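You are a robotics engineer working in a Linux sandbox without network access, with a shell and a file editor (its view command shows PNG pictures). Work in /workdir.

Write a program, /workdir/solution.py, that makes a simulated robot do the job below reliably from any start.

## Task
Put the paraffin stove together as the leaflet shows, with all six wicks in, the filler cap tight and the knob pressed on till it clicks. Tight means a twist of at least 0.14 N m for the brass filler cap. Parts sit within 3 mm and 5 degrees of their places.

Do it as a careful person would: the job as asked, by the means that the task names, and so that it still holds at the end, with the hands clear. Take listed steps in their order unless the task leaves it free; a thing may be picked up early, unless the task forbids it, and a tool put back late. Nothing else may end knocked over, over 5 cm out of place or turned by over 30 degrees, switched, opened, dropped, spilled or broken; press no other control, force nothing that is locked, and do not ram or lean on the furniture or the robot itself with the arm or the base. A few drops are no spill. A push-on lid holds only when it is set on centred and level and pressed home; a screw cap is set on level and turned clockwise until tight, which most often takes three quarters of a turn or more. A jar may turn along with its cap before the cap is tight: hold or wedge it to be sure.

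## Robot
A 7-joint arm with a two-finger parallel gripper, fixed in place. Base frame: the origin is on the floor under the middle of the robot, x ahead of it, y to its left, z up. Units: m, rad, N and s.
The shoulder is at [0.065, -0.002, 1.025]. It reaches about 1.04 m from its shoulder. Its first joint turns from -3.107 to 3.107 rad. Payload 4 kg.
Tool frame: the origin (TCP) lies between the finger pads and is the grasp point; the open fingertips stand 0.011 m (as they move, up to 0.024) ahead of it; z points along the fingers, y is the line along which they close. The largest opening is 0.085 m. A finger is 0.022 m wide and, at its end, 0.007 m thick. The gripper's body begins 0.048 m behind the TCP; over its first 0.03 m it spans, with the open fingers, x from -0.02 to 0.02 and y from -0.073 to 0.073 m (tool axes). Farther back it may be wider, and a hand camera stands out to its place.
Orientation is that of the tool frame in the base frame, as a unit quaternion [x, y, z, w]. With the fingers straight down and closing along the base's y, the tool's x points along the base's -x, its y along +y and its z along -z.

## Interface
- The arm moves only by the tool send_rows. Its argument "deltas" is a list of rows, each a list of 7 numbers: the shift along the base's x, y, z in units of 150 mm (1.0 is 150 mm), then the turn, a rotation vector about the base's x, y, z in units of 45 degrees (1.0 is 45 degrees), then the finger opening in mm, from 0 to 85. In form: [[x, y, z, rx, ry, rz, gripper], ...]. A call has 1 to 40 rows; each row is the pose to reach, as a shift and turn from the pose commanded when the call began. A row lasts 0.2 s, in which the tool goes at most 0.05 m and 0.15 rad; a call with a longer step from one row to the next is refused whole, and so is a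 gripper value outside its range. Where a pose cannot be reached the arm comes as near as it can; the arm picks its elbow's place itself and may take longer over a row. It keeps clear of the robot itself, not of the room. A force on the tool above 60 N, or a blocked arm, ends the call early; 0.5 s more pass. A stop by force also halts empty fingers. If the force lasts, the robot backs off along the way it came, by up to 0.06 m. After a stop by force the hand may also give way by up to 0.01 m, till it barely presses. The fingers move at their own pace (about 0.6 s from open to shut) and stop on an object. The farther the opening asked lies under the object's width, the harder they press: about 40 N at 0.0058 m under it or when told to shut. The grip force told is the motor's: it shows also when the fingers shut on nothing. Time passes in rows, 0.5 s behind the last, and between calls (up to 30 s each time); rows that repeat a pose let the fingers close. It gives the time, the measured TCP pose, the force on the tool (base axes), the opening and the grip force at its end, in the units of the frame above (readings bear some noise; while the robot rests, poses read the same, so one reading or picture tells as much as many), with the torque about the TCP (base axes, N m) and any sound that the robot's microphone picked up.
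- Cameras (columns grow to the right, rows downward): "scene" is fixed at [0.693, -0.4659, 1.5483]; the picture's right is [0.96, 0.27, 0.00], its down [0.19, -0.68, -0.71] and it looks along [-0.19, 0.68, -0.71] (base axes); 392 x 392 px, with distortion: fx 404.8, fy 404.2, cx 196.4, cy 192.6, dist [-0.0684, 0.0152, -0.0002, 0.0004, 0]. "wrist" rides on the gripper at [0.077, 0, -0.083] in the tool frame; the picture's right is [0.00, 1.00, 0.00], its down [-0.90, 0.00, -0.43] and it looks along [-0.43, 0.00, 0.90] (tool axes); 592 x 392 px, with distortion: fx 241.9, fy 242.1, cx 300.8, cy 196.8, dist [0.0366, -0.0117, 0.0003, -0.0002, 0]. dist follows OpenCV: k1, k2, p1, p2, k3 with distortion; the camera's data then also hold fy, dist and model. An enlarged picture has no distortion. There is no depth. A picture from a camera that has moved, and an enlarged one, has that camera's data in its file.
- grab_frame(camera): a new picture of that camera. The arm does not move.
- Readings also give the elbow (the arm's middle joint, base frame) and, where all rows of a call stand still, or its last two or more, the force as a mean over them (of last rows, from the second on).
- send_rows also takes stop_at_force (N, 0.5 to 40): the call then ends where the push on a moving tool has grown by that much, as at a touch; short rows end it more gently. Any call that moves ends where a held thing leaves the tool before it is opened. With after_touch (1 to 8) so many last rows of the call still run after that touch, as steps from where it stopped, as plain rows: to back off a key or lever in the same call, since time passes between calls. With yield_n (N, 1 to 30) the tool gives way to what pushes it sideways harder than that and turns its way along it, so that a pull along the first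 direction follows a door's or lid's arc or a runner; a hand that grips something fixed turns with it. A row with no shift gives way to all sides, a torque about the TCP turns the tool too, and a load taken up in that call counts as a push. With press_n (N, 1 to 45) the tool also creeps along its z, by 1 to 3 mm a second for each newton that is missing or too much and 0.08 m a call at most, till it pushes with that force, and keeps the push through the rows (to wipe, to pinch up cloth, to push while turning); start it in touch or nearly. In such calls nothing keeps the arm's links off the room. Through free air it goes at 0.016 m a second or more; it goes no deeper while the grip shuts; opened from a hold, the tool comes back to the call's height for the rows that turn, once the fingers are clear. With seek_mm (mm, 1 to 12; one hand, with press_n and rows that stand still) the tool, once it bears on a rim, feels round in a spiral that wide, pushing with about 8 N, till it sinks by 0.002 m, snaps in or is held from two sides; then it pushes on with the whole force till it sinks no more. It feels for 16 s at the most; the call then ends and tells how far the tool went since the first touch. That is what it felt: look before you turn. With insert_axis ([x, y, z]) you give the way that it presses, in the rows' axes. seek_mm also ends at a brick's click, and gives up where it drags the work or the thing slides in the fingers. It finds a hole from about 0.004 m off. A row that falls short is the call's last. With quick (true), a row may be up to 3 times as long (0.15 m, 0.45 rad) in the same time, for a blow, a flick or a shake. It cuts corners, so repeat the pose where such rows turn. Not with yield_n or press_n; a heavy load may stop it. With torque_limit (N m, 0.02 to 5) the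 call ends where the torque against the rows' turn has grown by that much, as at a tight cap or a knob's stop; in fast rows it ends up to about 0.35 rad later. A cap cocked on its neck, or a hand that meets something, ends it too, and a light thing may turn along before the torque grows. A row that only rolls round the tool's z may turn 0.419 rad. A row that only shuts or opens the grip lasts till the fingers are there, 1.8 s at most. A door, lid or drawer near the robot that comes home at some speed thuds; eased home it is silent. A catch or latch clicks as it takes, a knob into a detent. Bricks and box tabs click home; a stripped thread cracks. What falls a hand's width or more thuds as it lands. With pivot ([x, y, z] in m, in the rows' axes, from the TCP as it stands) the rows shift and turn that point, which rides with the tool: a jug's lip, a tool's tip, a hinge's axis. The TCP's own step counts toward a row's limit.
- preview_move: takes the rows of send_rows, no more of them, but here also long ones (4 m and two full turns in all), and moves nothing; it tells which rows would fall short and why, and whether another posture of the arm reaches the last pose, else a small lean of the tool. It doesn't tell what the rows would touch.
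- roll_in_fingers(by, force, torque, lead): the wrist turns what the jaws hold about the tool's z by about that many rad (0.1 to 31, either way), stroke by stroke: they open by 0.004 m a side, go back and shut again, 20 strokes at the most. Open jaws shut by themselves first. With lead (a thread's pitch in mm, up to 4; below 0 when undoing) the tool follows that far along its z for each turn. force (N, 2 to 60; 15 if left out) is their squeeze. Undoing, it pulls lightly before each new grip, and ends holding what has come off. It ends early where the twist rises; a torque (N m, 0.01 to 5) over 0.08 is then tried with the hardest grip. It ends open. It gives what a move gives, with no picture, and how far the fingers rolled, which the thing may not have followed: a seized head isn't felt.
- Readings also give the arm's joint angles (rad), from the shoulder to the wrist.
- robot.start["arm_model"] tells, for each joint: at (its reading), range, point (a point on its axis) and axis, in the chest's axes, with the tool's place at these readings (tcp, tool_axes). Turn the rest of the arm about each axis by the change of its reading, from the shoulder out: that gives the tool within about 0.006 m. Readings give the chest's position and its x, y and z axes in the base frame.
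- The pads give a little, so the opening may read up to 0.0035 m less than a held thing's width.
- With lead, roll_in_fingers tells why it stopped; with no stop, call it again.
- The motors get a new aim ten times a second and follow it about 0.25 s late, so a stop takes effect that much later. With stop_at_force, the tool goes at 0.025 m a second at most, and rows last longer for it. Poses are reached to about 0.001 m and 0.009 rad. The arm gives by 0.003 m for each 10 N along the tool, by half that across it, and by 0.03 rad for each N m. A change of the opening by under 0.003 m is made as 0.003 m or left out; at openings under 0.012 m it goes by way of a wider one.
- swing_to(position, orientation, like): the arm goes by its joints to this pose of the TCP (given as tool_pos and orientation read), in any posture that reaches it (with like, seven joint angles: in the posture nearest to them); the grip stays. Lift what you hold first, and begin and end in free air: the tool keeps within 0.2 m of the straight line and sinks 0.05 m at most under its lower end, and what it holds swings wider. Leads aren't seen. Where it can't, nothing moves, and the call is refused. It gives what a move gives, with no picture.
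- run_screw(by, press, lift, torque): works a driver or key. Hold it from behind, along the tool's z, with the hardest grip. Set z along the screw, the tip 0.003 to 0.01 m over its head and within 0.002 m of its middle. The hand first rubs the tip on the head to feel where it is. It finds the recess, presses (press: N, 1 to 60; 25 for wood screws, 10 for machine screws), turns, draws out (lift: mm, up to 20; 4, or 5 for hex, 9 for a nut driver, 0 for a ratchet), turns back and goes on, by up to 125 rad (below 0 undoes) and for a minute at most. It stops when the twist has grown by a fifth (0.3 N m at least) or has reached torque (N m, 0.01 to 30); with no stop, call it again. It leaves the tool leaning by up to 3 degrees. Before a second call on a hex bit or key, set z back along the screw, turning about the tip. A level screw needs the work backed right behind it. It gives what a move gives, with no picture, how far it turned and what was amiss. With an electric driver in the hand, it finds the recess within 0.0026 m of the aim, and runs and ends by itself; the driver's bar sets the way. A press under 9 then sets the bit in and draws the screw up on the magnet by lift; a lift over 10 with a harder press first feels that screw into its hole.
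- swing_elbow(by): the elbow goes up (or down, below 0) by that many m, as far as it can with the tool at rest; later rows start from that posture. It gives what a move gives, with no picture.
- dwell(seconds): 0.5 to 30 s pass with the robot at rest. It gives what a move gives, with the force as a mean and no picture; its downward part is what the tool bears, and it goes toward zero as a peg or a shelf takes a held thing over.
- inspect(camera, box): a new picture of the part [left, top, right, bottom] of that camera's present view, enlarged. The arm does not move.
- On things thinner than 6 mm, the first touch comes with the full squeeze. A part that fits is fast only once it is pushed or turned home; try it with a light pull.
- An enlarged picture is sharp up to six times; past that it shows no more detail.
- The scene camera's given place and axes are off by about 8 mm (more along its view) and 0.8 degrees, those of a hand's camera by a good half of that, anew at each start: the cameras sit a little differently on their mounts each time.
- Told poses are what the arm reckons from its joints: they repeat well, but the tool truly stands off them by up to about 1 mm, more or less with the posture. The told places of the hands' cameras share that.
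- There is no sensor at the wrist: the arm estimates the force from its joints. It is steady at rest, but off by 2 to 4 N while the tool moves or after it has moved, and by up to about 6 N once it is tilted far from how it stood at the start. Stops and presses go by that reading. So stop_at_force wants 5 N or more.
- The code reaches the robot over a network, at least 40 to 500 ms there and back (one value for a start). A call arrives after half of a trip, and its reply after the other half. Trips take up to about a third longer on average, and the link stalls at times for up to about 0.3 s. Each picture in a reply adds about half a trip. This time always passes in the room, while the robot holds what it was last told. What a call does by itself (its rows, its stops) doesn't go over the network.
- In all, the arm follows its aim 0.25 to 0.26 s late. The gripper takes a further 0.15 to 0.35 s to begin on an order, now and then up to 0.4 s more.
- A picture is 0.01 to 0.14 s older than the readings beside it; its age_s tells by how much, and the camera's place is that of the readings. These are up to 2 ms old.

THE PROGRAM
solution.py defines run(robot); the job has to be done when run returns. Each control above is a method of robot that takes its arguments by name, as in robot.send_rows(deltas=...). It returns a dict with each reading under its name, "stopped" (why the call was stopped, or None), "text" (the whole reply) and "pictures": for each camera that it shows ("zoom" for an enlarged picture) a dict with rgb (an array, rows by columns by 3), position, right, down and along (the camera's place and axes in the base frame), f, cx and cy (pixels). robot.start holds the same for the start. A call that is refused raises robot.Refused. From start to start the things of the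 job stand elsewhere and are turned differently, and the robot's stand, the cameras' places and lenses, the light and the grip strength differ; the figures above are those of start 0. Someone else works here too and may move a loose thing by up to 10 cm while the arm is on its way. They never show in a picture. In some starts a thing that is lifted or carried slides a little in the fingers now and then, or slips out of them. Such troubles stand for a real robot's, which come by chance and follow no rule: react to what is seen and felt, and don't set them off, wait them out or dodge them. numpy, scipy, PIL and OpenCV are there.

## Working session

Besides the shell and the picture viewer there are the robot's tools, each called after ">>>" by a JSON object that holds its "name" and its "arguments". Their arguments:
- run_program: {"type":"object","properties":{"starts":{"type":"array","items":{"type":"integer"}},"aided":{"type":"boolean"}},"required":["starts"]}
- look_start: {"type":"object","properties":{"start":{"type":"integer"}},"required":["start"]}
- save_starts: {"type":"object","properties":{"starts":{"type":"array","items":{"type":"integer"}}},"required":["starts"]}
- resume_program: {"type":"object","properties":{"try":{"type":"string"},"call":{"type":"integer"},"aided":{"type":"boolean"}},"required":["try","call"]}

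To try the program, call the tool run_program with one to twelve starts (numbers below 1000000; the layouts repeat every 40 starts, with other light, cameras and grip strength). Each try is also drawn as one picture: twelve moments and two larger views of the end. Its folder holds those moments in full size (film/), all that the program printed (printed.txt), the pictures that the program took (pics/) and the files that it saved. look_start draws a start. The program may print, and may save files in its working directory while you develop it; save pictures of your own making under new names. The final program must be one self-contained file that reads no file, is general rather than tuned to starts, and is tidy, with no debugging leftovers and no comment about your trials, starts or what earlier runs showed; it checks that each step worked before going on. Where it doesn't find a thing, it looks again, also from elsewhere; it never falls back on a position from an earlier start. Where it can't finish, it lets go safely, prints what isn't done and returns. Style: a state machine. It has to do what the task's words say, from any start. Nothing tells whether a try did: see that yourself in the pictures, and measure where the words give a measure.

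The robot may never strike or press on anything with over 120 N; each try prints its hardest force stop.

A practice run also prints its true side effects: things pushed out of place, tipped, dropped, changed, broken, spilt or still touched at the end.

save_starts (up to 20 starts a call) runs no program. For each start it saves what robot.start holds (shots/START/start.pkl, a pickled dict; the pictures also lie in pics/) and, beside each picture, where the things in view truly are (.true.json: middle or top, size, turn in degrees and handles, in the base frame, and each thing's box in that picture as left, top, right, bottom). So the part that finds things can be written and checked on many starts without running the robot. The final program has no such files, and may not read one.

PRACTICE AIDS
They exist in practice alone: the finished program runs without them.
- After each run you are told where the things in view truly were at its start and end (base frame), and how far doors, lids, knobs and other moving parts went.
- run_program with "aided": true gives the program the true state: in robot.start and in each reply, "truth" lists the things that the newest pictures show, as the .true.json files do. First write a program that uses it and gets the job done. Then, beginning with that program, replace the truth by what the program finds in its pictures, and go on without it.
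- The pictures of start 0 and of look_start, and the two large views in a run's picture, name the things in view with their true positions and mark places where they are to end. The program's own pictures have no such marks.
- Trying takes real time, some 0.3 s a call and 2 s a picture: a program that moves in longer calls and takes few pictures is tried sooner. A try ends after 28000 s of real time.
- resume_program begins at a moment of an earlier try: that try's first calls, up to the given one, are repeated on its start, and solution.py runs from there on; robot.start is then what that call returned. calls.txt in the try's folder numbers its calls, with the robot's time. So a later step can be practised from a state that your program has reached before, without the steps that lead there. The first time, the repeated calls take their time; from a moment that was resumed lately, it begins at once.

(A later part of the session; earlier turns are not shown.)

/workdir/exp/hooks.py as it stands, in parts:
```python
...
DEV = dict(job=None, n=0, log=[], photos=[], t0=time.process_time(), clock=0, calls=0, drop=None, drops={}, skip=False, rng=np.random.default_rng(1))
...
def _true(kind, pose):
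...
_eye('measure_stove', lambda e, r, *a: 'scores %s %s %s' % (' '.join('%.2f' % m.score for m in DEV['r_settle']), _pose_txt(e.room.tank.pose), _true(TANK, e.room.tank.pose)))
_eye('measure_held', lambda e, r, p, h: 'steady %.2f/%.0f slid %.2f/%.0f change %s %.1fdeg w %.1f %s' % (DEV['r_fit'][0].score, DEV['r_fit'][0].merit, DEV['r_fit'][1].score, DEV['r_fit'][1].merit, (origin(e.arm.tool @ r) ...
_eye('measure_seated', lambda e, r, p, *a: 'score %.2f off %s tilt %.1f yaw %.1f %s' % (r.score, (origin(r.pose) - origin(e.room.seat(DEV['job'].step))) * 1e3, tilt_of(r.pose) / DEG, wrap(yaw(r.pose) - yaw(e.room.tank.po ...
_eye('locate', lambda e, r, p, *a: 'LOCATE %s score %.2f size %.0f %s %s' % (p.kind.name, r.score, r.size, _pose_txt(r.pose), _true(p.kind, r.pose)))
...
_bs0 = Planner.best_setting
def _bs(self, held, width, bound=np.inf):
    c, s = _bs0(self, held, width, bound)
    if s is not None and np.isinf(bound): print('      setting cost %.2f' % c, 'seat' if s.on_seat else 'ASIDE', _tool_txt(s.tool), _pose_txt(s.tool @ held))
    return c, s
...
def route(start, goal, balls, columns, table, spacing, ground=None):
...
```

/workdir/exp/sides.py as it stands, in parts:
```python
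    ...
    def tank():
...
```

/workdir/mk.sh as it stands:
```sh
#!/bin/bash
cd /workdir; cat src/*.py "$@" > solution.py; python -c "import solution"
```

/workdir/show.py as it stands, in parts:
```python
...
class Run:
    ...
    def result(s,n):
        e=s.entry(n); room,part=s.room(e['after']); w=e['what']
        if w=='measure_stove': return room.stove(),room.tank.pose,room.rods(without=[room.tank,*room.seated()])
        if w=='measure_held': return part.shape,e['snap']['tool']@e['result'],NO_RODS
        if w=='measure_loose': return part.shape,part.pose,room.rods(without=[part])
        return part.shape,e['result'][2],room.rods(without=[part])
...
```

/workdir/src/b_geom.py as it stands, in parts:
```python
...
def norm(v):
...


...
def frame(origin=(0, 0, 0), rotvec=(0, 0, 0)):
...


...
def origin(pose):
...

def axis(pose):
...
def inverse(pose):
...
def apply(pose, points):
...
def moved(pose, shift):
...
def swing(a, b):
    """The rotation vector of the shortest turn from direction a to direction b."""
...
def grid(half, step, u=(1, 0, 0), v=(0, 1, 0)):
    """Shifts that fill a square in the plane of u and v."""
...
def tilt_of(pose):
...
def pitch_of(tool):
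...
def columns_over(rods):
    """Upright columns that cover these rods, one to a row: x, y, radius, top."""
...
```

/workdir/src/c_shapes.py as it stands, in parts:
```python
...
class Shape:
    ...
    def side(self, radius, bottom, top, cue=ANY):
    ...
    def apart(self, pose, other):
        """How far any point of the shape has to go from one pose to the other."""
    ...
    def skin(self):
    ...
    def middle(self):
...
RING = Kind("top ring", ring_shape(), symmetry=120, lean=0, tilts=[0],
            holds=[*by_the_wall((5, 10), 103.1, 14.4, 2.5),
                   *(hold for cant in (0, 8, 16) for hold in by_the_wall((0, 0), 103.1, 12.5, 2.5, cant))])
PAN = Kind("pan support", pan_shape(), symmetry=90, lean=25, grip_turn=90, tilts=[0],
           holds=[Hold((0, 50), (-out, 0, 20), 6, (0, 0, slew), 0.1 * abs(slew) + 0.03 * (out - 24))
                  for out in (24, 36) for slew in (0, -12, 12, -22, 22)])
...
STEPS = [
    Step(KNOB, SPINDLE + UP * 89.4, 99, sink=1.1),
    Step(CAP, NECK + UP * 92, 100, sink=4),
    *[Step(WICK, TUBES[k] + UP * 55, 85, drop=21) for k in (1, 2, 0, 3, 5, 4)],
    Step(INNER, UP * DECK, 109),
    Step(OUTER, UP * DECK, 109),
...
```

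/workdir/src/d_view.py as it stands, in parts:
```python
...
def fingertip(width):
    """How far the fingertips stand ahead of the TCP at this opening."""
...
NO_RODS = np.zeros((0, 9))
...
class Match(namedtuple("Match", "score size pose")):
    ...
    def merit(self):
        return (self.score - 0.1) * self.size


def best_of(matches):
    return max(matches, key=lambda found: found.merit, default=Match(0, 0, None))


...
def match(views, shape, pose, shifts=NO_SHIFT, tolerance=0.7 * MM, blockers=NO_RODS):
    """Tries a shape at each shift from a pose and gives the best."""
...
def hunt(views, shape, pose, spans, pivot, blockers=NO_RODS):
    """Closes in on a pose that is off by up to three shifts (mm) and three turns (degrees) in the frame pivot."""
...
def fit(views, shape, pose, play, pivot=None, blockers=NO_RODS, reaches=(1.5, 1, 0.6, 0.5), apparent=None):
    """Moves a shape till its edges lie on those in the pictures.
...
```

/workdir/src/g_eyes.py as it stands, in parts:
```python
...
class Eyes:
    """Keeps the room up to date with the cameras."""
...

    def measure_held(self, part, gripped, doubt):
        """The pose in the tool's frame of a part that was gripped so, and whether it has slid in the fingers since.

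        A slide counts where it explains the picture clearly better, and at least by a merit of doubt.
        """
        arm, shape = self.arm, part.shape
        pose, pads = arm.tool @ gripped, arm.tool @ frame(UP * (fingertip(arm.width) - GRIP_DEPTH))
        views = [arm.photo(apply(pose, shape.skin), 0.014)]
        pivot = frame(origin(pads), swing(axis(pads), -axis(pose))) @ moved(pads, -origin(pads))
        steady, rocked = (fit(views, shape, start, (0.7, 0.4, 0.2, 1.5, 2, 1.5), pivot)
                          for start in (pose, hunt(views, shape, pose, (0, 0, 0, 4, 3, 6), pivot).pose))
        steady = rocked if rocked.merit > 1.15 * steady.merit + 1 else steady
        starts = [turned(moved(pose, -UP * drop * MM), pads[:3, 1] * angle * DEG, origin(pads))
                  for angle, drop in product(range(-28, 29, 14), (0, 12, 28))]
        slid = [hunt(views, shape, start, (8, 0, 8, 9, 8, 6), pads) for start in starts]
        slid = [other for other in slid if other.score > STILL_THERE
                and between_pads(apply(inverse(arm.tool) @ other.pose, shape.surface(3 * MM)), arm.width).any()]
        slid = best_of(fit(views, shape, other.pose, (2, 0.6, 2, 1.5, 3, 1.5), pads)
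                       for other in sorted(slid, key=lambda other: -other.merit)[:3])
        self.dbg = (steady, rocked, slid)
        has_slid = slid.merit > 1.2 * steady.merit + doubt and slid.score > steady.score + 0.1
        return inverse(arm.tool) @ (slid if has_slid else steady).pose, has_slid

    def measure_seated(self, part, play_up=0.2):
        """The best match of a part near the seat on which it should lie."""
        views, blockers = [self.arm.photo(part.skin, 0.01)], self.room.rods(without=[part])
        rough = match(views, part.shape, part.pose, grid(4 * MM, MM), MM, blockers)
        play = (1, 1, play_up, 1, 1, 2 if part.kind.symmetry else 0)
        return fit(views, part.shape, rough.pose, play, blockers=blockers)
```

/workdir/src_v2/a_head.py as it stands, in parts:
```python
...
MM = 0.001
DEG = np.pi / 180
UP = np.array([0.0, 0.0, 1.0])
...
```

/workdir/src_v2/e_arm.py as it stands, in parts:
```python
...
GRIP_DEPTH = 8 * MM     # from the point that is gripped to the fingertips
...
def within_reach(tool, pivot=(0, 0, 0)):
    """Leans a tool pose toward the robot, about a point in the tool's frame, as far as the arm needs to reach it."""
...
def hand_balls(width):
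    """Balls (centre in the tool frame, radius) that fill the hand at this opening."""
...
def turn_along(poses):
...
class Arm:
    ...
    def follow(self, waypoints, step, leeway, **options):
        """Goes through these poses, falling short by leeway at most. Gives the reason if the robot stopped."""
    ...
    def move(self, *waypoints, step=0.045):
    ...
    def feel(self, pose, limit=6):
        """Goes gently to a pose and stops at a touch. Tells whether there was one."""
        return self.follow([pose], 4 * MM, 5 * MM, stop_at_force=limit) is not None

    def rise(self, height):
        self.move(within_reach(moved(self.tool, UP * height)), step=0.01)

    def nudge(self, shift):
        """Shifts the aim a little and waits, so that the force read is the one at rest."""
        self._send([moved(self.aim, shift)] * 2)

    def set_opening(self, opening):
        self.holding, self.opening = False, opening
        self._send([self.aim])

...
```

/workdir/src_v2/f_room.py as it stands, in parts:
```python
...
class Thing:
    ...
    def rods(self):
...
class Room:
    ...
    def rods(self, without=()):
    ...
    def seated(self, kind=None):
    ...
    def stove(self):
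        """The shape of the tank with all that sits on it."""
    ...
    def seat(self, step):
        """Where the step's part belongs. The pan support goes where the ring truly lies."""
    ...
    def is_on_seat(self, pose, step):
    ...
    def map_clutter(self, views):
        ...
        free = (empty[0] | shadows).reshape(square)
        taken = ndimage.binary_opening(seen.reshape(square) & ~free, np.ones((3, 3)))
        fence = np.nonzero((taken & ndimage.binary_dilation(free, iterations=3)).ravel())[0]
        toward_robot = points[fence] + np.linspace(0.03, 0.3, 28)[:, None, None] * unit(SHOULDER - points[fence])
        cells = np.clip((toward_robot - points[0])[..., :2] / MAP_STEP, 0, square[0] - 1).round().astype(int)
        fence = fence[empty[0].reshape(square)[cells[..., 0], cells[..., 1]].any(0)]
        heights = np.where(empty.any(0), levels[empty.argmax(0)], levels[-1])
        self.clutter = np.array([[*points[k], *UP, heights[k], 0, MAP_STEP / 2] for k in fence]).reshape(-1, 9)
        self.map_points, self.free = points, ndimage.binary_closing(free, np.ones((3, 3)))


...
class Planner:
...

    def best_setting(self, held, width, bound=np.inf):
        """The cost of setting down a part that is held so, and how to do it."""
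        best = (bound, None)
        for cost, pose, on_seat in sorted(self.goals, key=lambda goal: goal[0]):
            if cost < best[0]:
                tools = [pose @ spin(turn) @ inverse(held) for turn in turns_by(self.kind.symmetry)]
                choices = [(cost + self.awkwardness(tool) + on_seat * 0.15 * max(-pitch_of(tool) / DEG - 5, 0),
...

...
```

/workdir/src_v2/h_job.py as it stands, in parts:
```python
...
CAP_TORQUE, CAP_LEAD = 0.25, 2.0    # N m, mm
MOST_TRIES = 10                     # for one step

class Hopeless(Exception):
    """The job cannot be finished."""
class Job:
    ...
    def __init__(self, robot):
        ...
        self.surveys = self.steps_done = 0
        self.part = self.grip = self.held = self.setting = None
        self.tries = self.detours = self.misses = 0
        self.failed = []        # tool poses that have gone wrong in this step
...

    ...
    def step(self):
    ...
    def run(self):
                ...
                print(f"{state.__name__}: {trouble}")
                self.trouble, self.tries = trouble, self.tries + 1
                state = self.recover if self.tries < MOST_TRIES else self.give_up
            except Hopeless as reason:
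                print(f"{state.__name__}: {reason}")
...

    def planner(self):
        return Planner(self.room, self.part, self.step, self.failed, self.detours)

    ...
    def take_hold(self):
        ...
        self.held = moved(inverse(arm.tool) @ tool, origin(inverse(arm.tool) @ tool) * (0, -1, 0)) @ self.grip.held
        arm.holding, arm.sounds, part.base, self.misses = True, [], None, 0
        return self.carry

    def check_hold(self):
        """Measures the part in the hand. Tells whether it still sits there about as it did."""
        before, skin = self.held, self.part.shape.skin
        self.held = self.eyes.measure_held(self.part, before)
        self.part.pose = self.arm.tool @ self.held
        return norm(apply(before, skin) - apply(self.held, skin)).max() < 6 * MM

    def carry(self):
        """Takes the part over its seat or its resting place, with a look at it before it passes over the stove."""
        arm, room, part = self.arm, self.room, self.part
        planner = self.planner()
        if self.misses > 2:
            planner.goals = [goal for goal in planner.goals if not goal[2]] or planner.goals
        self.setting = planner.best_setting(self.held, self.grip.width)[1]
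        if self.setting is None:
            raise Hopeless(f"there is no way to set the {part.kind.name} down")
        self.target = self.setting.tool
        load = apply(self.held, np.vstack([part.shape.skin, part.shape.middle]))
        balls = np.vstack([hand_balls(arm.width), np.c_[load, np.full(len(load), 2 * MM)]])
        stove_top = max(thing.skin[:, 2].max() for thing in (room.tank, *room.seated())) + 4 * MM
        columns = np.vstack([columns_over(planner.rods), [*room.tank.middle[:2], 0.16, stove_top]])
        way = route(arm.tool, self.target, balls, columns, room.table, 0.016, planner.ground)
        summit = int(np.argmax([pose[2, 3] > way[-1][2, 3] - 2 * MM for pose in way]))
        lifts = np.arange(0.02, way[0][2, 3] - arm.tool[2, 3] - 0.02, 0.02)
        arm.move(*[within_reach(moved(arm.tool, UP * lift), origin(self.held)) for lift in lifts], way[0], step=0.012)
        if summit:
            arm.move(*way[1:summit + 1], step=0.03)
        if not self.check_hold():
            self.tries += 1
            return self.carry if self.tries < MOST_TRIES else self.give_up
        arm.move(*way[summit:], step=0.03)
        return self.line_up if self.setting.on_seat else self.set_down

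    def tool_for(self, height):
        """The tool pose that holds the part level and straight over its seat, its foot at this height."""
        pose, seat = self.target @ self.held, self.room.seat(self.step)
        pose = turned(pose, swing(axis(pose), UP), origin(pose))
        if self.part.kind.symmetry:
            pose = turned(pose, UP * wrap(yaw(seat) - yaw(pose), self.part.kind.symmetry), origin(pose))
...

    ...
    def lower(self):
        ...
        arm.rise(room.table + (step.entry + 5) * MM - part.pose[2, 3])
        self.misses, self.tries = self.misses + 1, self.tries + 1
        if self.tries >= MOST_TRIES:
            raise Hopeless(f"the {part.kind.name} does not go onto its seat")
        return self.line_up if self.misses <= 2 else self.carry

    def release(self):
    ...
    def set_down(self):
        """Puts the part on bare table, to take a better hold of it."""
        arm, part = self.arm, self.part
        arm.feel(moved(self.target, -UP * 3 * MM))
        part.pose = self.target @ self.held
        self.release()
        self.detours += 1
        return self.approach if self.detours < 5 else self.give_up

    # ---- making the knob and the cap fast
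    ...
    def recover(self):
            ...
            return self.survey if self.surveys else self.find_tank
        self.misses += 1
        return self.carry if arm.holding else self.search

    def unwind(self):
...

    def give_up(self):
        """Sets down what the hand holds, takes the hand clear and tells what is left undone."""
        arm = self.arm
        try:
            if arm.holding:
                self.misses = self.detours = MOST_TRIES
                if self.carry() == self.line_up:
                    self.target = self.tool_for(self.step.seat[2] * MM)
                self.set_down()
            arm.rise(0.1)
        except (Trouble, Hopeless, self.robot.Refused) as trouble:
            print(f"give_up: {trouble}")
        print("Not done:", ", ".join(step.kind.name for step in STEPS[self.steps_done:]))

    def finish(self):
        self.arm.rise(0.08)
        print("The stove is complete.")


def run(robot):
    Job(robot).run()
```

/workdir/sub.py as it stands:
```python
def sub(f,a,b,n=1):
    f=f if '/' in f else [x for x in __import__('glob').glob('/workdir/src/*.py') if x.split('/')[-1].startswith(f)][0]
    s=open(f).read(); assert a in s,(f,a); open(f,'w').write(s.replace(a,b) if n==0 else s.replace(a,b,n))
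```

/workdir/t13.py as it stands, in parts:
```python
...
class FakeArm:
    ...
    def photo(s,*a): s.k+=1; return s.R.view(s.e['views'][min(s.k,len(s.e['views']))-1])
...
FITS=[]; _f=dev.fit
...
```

```bash
cd /workdir; python - <<'E'
from sub import sub
sub('c_','.side(4.95, 19, 51).side(4.95, 5, 15)','.side(4.75, 19, 51).side(4.85, 5, 15)')
sub('g_','''        pose, pads = arm.tool @ gripped, arm.tool @ frame(UP * (fingertip(arm.width) - GRIP_DEPTH))
        views = [arm.photo(apply(pose, shape.skin), 0.014)]
        pivot = frame(origin(pads), swing(axis(pads), -axis(pose))) @ moved(pads, -origin(pads))
        steady, rocked = (fit(views, shape, start, (0.7, 0.4, 0.2, 1.5, 2, 1.5), pivot)
                          for start in (pose, hunt(views, shape, pose, (0, 0, 0, 4, 3, 6), pivot).pose))
''','''        pose = arm.tool @ gripped
        pads = arm.tool @ frame(UP * (fingertip(arm.width) - GRIP_DEPTH), (0, -pitch_of(arm.tool), 0))
        views = [arm.photo(apply(pose, shape.skin), 0.014)]
        steady, rocked = (fit(views, shape, start, (0.7, 0.4, 0.2, 1.5, 2, 1.5), pads)
                          for start in (pose, hunt(views, shape, pose, (0, 0, 0, 4, 3, 6), pads).pose))
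''')
sub('g_','(8, 0, 8, 9, 8, 6), pads','(2.5, 0, 8, 9, 8, 6), pads')
sub('g_','(2, 0.6, 2, 1.5, 3, 1.5), pads','(0.8, 0.6, 2, 1.5, 3, 1.5), pads')
E
time (python t19.py tmp/p1.pkl . 1 020_start0 020_start1 & python t19.py tmp/p2.pkl . 1 020_start2 020_start3; wait); python t20.py; python t22.py 1 | cut -c1-170 | tail -50
```

```text
start0 84 wick   0.46/14 [ 0.8 -0.5 -0.1] y-0.0 t0.8 | 0.60/19 [ 2.2 -0.2 -2.1] y-0.0 t0.9 |
start0 118 outer sleeve low  0.46/38 [ 0.9 -0.8 -1.1] y-0.0 t0.2 | 0.55/47 [ 1.3 -0.7 -3.3] y0.0 t0.2 |
start0 125 chimney  SLID 0.49/47 [ 0.5 -0.2  1.4] y0.0 t1.2 | 0.75/79 [ 0.4 -0.3  0.2] y-0.0 t0.4 |
start0 128 chimney  SLID 0.48/46 [ 0.8 -0.8  1.1] y0.0 t0.9 | 0.74/78 [ 1.2 -1.2 -0.2] y0.0 t-0.0 |
start0 129 chimney  SLID 0.47/44 [ 0.3 -0.6  0.7] y0.0 t1.6 | 0.73/76 [ 0.2 -1.2 -0.7] y0.0 t-0.6 |
start0 132 chimney low SLID 0.42/39 [ 0.3 -1.2  0.7] y0.0 t1.9 | 0.64/66 [ 0.2 -1.1 -0.3] y0.0 t0.3 |
start0 194 top ring   0.52/28 [-0.5 -0.3 -0.7] y0.6 t1.0 | 0.62/36 [-0.5 -0.5 -1.1] y-0.1 t0.7 |
start0 213 top ring   0.53/31 [-0.3 -0.6 -0.7] y0.7 t1.0 | 0.62/39 [-0.2 -0.8 -0.9] y-0.7 t0.9 |
start1 168 top ring   0.53/21 [ 1.9  0.7 -1.7] y0.2 t1.8 | 0.66/29 [ 2.3  0.9 -1.6] y0.7 t0.4 |
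start1 169 top ring   0.55/22 [ 1.8 -0.1 -1.8] y0.4 t1.5 | 0.63/28 [ 2.2  0.3 -1.7] y0.7 t0.4 |
start1 170 top ring  SLID 0.41/15 [ 1.4 -0.8 -0.9] y0.8 t1.7 | 0.57/24 [ 1.8 -0.6 -1.5] y1.1 t1.1 |
start1 173 top ring low  0.50/20 [ 0.7 -0.9 -1.4] y0.5 t1.0 | 0.63/27 [ 1.7 -0.7 -2.4] y0.9 t0.8 |
start1 176 top ring low  0.47/18 [ 0.8 -1.7 -1.1] y0.4 t1.6 | 0.57/24 [ 2.4 -1.5 -1.9] y0.2 t0.6 |
start2 31 filler cap   0.58/18 [1.  0.4 0.3] y-0.0 t-0.6 | 0.69/24 [ 1.6  0.2 -1.2] y0.0 t3.1 |
start2 148 leg  SLID 0.49/21 [-0.3 -1.3  0.5] y0.0 t0.2 | 0.69/33 [ 1.7 -1.5 -2.8] y-0.0 t0.1 |
start2 161 leg low SLID 0.51/24 [-0.4 -0.7  0.3] y0.0 t0.7 | 0.73/38 [-0.6 -0.9 -2.2] y-0.0 t1.4 |
start2 168 leg   0.56/26 [ 0.5 -0.4 -0.3] y0.0 t0.3 | 0.72/36 [ 2.5 -0.8 -3.3] y-0.0 t0.3 |
start3 31 filler cap   0.63/19 [-0.1  2.1 -0.4] y-0.0 t0.2 | 0.73/23 [ 0.5  1.6 -1.8] y0.0 t5.8 |
start3 54 wick   0.52/15 [-0.5  1.1 -0.4] y-0.0 t-0.1 | 0.68/20 [ 1.7  0.8 -3.9] y0.0 t-0.2 |
start3 123 chimney   0.61/61 [ 0.2  1.1 -1.2] y0.0 t0.1 | 0.70/74 [ 0.1  1.2 -1.5] y0.0 t-0.4 |
start3 184 top ring  SLID 0.39/24 [-0.5  1.4  2.8] y1.9 t0.4 | 0.64/45 [-0.1  0.3 -0.2] y-0.0 t-0.2 |
start3 187 top ring  SLID 0.25/12 [-0.1  1.2  4.4] y2.0 t-0.4 | 0.67/48 [ 0.3  0.1 -0.4] y-0.5 t-0.3 |
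start3 188 top ring  SLID 0.24/12 [-1.7  1.1  8. ] y3.6 t2.5 | 0.68/49 [-0.3 -0.4 -1. ] y0.6 t0.1 |
filler cap 12 mean [ 0.6  0.2  0.1 -0.  -0.1] sd [0.6 0.8 0.5 0.  0.6]
wick 73 mean [-0.1 -0.4 -0.2  0.  -0. ] sd [0.5 0.6 0.5 0.  0.6]
inner sleeve 12 mean [ 0.1 -0.3  0.1 -0.   0.4] sd [0.6 0.5 0.3 0.  0.3]
outer sleeve 12 mean [ 0.4 -0.3 -0.1  0.   0. ] sd [0.7 0.6 0.5 0.  0.4]
chimney 14 mean [ 0.1 -0.3 -0.5  0.   0.1] sd [0.6 0.7 0.5 0.  0.3]
leg 37 mean [ 0.1 -0.6  0.  -0.   0.1] sd [0.6 0.7 0.7 0.  0.4]
top ring 45 mean [-0.1 -0.1 -0.5  0.3  0.4] sd [0.8 0.6 0.5 0.5 0.6]
pan support 21 mean [-0.1  0.2 -0.1  0.2  0.5] sd [0.6 0.5 0.5 0.5 0.8]
start0 43 wick d 10 a 6 SLID 0.17/2 [ 3.1  0.9 10. ] 5.7| 0.38/10 [ -3.4  -0.9 -11.1] 5.1|
start0 54 wick d 13 a -13 SLID 0.12/1 [-6.  -5.5 14.1] 13.4| 0.37/10 [-2.1 -2.3 -8.1] 4.0|
start2 43 wick d 10 a 6 SLID 0.21/3 [ 2.1  2.6 10.1] 6.0| 0.42/10 [ -1.7  -2.3 -11.2] 2.0|
start2 53 wick d 13 a -13 SLID 0.09/-0 [-4.  -9.9 14.8] 16.9| 0.46/12 [-0.7 -3.6 -4.8] 7.2|
start2 63 wick d 6 a -2 SLID 0.29/6 [1.1 1.4 5.9] 2.2| 0.49/13 [-1.4 -2.5 -2.7] 6.9|
start2 73 wick d 10 a -3 SLID 0.12/1 [-0.6 -0.9 10. ] 1.7| 0.50/13 [-2.  -3.8 -6.9] 7.1|
start2 93 wick d 8 a 11 SLID 0.16/2 [4.7 3.5 8.9] 9.6| 0.44/12 [-1.8 -1.8 -9.7] 1.5|
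start2 148 leg d 3 a 2 SLID 0.38/15 [0.5 0.4 7. ] 0.4| 0.66/32 [7.1 5.4 4. ] 3.4|
filler cap 12 slid 0.92 lat [0.9 1.1 1.4] z [ 0.6  1.1 10.4] ang [5.6 6.3 9.4]
wick 72 slid 0.96 lat [0.6 1.6 4.2] z [ 2.5  5.8 11.2] ang [0.6 1.4 7.2]
inner sleeve 12 slid 1.00 lat [0.1 0.2 0.2] z [0.6 0.8 1.4] ang [0.4 0.8 1.9]
outer sleeve 12 slid 1.00 lat [0.1 0.2 1.4] z [0.1 0.3 0.4] ang [0.3 0.6 1.7]
chimney 12 slid 0.83 lat [0.5 0.7 2.5] z [0.2 0.5 1.3] ang [0.4 0.7 1.7]
leg 36 slid 0.97 lat [0.2 0.4 8.9] z [1.  2.4 4. ] ang [0.2 0.3 3.4]
top ring 29 slid 0.97 lat [0.3 0.5 1.5] z [0.6 1.  2. ] ang [0.6 0.9 1.4]
pan support 15 slid 1.00 lat [0.1 0.4 0.8] z [0.2 0.6 0.6] ang [0.5 1.1 2. ]
real	2m40.746s
user	5m13.337s
sys	0m6.220s
```

```bash
cd /workdir; python - <<'E'
from sub import sub
sub('d_','''        return (self.score - 0.1) * self.size
''','''        return (self.score - 0.1) * self.size

    def beats(self, other):
        """Whether it explains the pictures clearly better than a match that is likelier in itself."""
        return self.merit > 1.2 * other.merit + 5 and self.score > other.score + 0.1
''')
sub('g_','''    def measure_held(self, part, gripped, doubt):
        """The pose in the tool's frame of a part that was gripped so, and whether it has slid in the fingers since.

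        A slide counts where it explains the picture clearly better, and at least by a merit of doubt.
        """
''','''    def measure_held(self, part, gripped):
        """The pose in the tool's frame of a part that was gripped so, and whether it has slid in the fingers since."""
''')
sub('g_','''        self.dbg = (steady, rocked, slid)
        has_slid = slid.merit > 1.2 * steady.merit + doubt and slid.score > steady.score + 0.1
        return inverse(arm.tool) @ (slid if has_slid else steady).pose, has_slid
''','''        return inverse(arm.tool) @ (slid if slid.beats(steady) else steady).pose, slid.beats(steady)
''')
sub('g_','''        """The best match of a part near the seat on which it should lie."""
        views, blockers = [self.arm.photo(part.skin, 0.01)], self.room.rods(without=[part])
        rough = match(views, part.shape, part.pose, grid(4 * MM, MM), MM, blockers)
        play = (1, 1, play_up, 1, 1, 2 if part.kind.symmetry else 0)
        return fit(views, part.shape, rough.pose, play, blockers=blockers)
''','''        """The best match of a part that should lie on its seat, but may have got caught over it."""
        views, blockers = [self.arm.photo(part.skin, 0.01)], self.room.rods(without=[part])
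        shape, turn = part.shape, 2 * bool(part.kind.symmetry)
        rough = match(views, shape, part.pose, grid(4 * MM, MM), MM, blockers)
        home = fit(views, shape, rough.pose, (1, 1, play_up, 1, 1, turn), blockers=blockers)
        rough = hunt(views, shape, moved(part.pose, UP * 6 * MM), (4, 4, 7, 7, 7, 2 * turn), part.pose, blockers)
        caught = fit(views, shape, rough.pose, (1, 1, 1, 1, 1, turn), blockers=blockers)
        return caught if caught.beats(home) else home
''')
sub('e_','''        """Goes gently to a pose and stops at a touch. Tells whether there was one."""
        return self.follow([pose], 4 * MM, 5 * MM, stop_at_force=limit) is not None
''','''        """Goes gently to a pose and stops at a touch. Tells whether there was one.

        The force is only an estimate, so a stop far from the pose counts once it has come twice at the same place.
        """
        left = np.inf
        for _ in range(4):
            if not self.follow([pose], 4 * MM, 5 * MM, stop_at_force=limit):
                return False
            before, left = left, norm(origin(pose) - origin(self.tool))
            if left < 3 * MM or left > before - 1.5 * MM:
                break
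        return True
''')
sub('f_','''        self.map_points, self.free = points, ndimage.binary_closing(free, np.ones((3, 3)))
''','''        bare = ndimage.binary_opening(empty[0].reshape(square), np.ones((2, 2))) | (gaps < 0).reshape(square)
        outline = cv2.convexHull(cv2.findNonZero(bare.astype(np.uint8)))
        within = cv2.fillConvexPoly(np.zeros(square, np.uint8), outline, 1) > 0
        self.map_points, self.free = points, ndimage.binary_closing(free, np.ones((3, 3))) & within
''')
# job
sub('h_','MOST_TRIES = 10                     # for one step','MOST_TRIES = 16                     # for one step')
sub('h_','''        self.part = self.grip = self.held = self.setting = None
''','''        self.part = self.grip = None
        self.gripped = None     # the part's pose in the tool's frame when it was gripped, or after it last slid
        self.held = None        # the same, as last measured
''')
sub('h_','''                self.trouble, self.tries = trouble, self.tries + 1
                state = self.recover if self.tries < MOST_TRIES else self.give_up
''','''                self.trouble, state = trouble, self.again(self.recover)
''')
sub('h_','''    def planner(self):
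''','''    def again(self, state):
        """The state with which to try once more, unless the step has been tried too often."""
        self.tries += 1
        return state if self.tries < MOST_TRIES else self.give_up

    def planner(self):
''')
sub('h_','''        arm.holding, arm.sounds, part.base, self.misses = True, [], None, 0
''','''        arm.holding, arm.sounds, part.base, self.gripped, self.misses = True, [], None, self.held, 0
''')
s=open('src/h_job.py').read()
a=s.index('    def check_hold'); b=s.index('    def tool_for')
s=s[:a]+'''    def check_hold(self):
        """Measures the part in the hand. Tells whether it still sits there about as it did."""
        before = self.held
        self.held, has_slid = self.eyes.measure_held(self.part, self.gripped)
        self.gripped = self.held if has_slid else self.gripped
        self.part.pose = self.arm.tool @ self.held
        return self.part.shape.apart(before, self.held) < 6 * MM

    def lift_toward(self, planner):
        """Lifts the part, and takes it toward the target till it is high enough. Gives the rest of the way."""
        arm, room, shape = self.arm, self.room, self.part.shape
        load = apply(self.held, np.vstack([shape.skin, shape.middle]))
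        balls = np.vstack([hand_balls(arm.width), np.c_[load, np.full(len(load), 2 * MM)]])
        stove_top = max(thing.skin[:, 2].max() for thing in (room.tank, *room.seated())) + 4 * MM
        columns = np.vstack([columns_over(planner.rods), [*room.tank.middle[:2], 0.16, stove_top]])
        way = route(arm.tool, self.target, balls, columns, room.table, 0.016, planner.ground)
        summit = int(np.argmax([pose[2, 3] > way[-1][2, 3] - 2 * MM for pose in way]))
        lifts = np.arange(0.02, way[0][2, 3] - arm.tool[2, 3] - 0.02, 0.02)
        arm.move(*[within_reach(moved(arm.tool, UP * lift), origin(self.held)) for lift in lifts], way[0], step=0.012)
        if summit:
            arm.move(*way[1:summit + 1], step=0.03)
        return way[summit:]

    def carry(self):
        """Takes the part over its seat or its resting place, with a look at it before it passes over the stove."""
        planner = self.planner()
        setting = (self.misses > 2 and planner.best_resting(self.held, self.grip.width)
                   or planner.best_setting(self.held, self.grip.width)[1])
        if setting is None:
            raise Hopeless(f"there is no way to set the {self.part.kind.name} down")
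        self.target = setting.tool
        way = self.lift_toward(planner)
        if not self.check_hold():
            return self.again(self.carry)
        self.arm.move(*way, step=0.03)
        return self.line_up if setting.on_seat else self.set_down

'''+s[b:]
a=s.index('    def give_up'); b=s.index('    def finish')
s=s[:a]+'''    def give_up(self):
        """Tells what is left undone, sets down what the hand holds and takes the hand clear."""
        arm = self.arm
        print("Not done:", ", ".join(step.kind.name for step in STEPS[self.steps_done:]))
        for action in (self.go_aside, self.put_down, lambda: arm.rise(0.1)):
            try:
                action()
            except (Trouble, self.robot.Refused) as trouble:
                print(f"give_up: {trouble}")

    def go_aside(self):
        """Takes what the hand holds over bare table, if there is a place for it."""
        if self.arm.holding:
            planner = self.planner()
            setting = planner.best_resting(self.held, self.grip.width)
            if setting:
                self.target = setting.tool
                self.arm.move(*self.lift_toward(planner), step=0.03)

    def put_down(self):
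        """Lowers what the hand holds till it rests on something, and lets go of it."""
        arm = self.arm
        if arm.holding:
            lowest = apply(arm.tool @ self.held, self.part.shape.skin)[:, 2].min()
            arm.feel(moved(arm.tool, UP * (self.room.table - 3 * MM - lowest)))
            self.release()

'''+s[b:]
open('src/h_job.py','w').write(s)
sub('h_','''                self.tries += 1
                return self.carry if self.tries < MOST_TRIES else self.give_up
            wanted''','''                return self.again(self.carry)
            wanted''')
sub('h_','''        self.misses, self.tries = self.misses + 1, self.tries + 1
        if self.tries >= MOST_TRIES:
            raise Hopeless(f"the {part.kind.name} does not go onto its seat")
        return self.line_up if self.misses <= 2 else self.carry
''','''        self.misses += 1
        return self.again(self.line_up if self.misses <= 2 else self.carry)
''')
sub('h_','''        arm, part = self.arm, self.part
        arm.feel(moved(self.target, -UP * 3 * MM))
        part.pose = self.target @ self.held
        self.release()
        self.detours += 1
        return self.approach if self.detours < 5 else self.give_up
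''','''        self.arm.feel(moved(self.target, -UP * 3 * MM))
        self.part.pose = self.target @ self.held
        self.release()
        self.detours += 1
        return self.again(self.approach)
''')
sub('f_','''    def best_setting(self, held, width, bound=np.inf):
        """The cost of setting down a part that is held so, and how to do it."""
        best = (bound, None)
        for cost, pose, on_seat in sorted(self.goals, key=lambda goal: goal[0]):
            if cost < best[0]:
''','''    def best_setting(self, held, width, bound=np.inf, aside=False):
        """The cost of setting down a part that is held so, and how to do it; on bare table if it is to go aside."""
        best = (bound, None)
        for cost, pose, on_seat in sorted(self.goals, key=lambda goal: goal[0]):
            if cost < best[0] and not (aside and on_seat):
''')
sub('h_','''        setting = (self.misses > 2 and planner.best_resting(self.held, self.grip.width)
                   or planner.best_setting(self.held, self.grip.width)[1])
''','''        setting = (planner.best_setting(self.held, self.grip.width, aside=self.misses > 2)[1]
                   or planner.best_setting(self.held, self.grip.width)[1])
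''')
sub('h_','planner.best_resting(self.held, self.grip.width)','planner.best_setting(self.held, self.grip.width, aside=True)[1]')
# hooks
sub('exp/hooks.py',"""'steady %.2f/%.0f slid %.2f/%.0f change %s %.1fdeg w %.1f %s' % (DEV['r_fit'][0].score, DEV['r_fit'][0].merit, DEV['r_fit'][1].score, DEV['r_fit'][1].merit, (origin(e.arm.tool @ r) - origin(e.arm.tool @ h)) * 1e3, turn_along([r, h]) / DEG, e.arm.width * 1e3, _true(p.kind, e.arm.tool @ r)))""",
"""'%s %s change %s %.1fdeg w %.1f %s' % (' '.join('%.2f/%.0f' % (m.score, m.merit) for m in DEV['r_fit'][:3]), 'SLID' * int(r[1]), (origin(e.arm.tool @ r[0]) - origin(e.arm.tool @ h)) * 1e3, turn_along([r[0], h]) / DEG, e.arm.width * 1e3, _true(p.kind, e.arm.tool @ r[0])))""")
sub('exp/hooks.py',"""'score %.2f off %s tilt %.1f yaw %.1f %s' % (r.score, ""","""'%s score %.2f off %s tilt %.1f yaw %.1f %s' % (' '.join('%.2f/%.0f' % (m.score, m.merit) for m in DEV['r_fit']), r.score, """)
sub('exp/hooks.py',"""def _bs(self, held, width, bound=np.inf):
    c, s = _bs0(self, held, width, bound)""","""def _bs(self, held, width, bound=np.inf, aside=False):
    c, s = _bs0(self, held, width, bound, aside)""")
sub('/workdir/show.py',"e['snap']['tool']@e['result'],NO_RODS","e['snap']['tool']@(e['result'][0] if isinstance(e['result'],tuple) else e['result']),NO_RODS")
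E
./mk.sh exp/hooks.py; cat > t23.py <<'E'
"""replays measure_seated"""
from t13 import *
for run in sys.argv[1:]:
    R=Run(run)
    for e in R.log:
        if e['what']!='measure_seated': continue
        room,part=R.room(e['snap']); FITS.clear(); t0=time.time()
        r=Eyes(FakeArm(R,e),room).measure_seated(part); step=STEPS[e['snap']['done']]
        if r is FITS[1] or FITS[1].merit>1.15*FITS[0].merit+2 or r.score<.3 or part.kind in (RING,PAN): print(run[-6:],e['views'],part.kind.name,*['%.2f/%.0f %s %.1f |'%(m.score,m.merit,(origin(m.pose)-origin(room.seat(step)))*1e3,tilt_of(m.pose)/DEG) for m in FITS],'CAUGHT'*int(r is FITS[1]),room.is_on_seat(r.pose,step),'%.1fs'%(time.time()-t0))
E
python t23.py 020_start0 020_start1 020_start2 020_start3
```

```text
start0 [61] wick 0.62/9 [-0.93 -0.03  0.  ] 0.1 | 0.69/14 [-3.43  0.14  5.03] 4.2 |  True 0.1s
start0 [81] wick 0.70/11 [-0.68  0.09 -0.  ] 0.3 | 0.70/17 [-1.77 -0.58  6.43] 3.1 |  True 0.1s
start0 [91] wick 0.64/9 [ 0.12 -0.13  0.  ] 0.2 | 0.74/13 [-3.51 -1.38  4.57] 5.9 |  True 0.1s
start0 [101] wick 0.65/10 [-0.03  0.23 -0.  ] 0.1 | 0.64/15 [-1.6  -0.28  8.79] 3.6 |  True 0.1s
start0 [158] leg 0.64/26 [ 0.94 -0.11  0.  ] 0.1 | 0.68/34 [-2.73  2.75 -1.68] 1.7 |  True 0.1s
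start1 [71] wick 0.67/11 [-0.13 -0.81  0.  ] 0.1 | 0.63/16 [-1.1  -1.63  8.33] 3.1 |  True 0.1s
start2 [70] wick 0.64/10 [-0.89  0.08  0.  ] 0.2 | 0.74/18 [-1.25 -1.02  9.82] 3.7 |  True 0.1s
start2 [80] wick 0.74/12 [-0.65 -0.88 -0.  ] 0.3 | 0.76/18 [-0.65 -0.87  9.11] 2.5 |  True 0.1s
start2 [100] wick 0.68/11 [-0.55 -0.84 -0.  ] 0.4 | 0.73/15 [-1.7  -0.1   6.92] 3.2 |  True 0.1s
start2 [216] top ring 0.66/64 [1.26 0.07 0.03] 0.3 | 0.67/70 [0.96 0.01 0.9 ] 0.3 |  True 0.1s
start2 [234] pan support 0.69/100 [ 0.67 -1.    2.45] 0.6 | 0.74/110 [ 1.33 -0.62  0.78] 0.1 |  False 0.1s
start3 [50] wick 0.50/7 [-0.04 -0.09  0.  ] 0.1 | 0.60/14 [-1.12 -1.24 10.67] 4.3 | CAUGHT False 0.1s
start3 [70] wick 0.53/8 [-0.68 -0.02  0.  ] 0.2 | 0.58/14 [-1.32 -1.27  7.12] 3.2 |  True 0.1s
start3 [90] wick 0.57/8 [-0.03 -0.14  0.  ] 0.1 | 0.62/12 [-4.39 -3.68  2.83] 6.7 |  True 0.1s
start3 [100] wick 0.66/10 [ 0.01 -0.03 -0.  ] 0.1 | 0.71/17 [-0.56 -1.51  4.09] 2.2 |  True 0.1s
start3 [194] top ring 0.22/13 [-2.01 -4.16  0.  ] 0.2 | 0.66/66 [1.26 0.17 8.4 ] 5.2 | CAUGHT False 0.1s
```

```bash
cd /workdir; python - <<'E'
from sub import sub
sub('d_','other.score + 0.1\n','other.score + 0.15\n')
E
./mk.sh exp/hooks.py; rm -rf src_v3; cp -r src src_v3
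```

```text
(no output)
```

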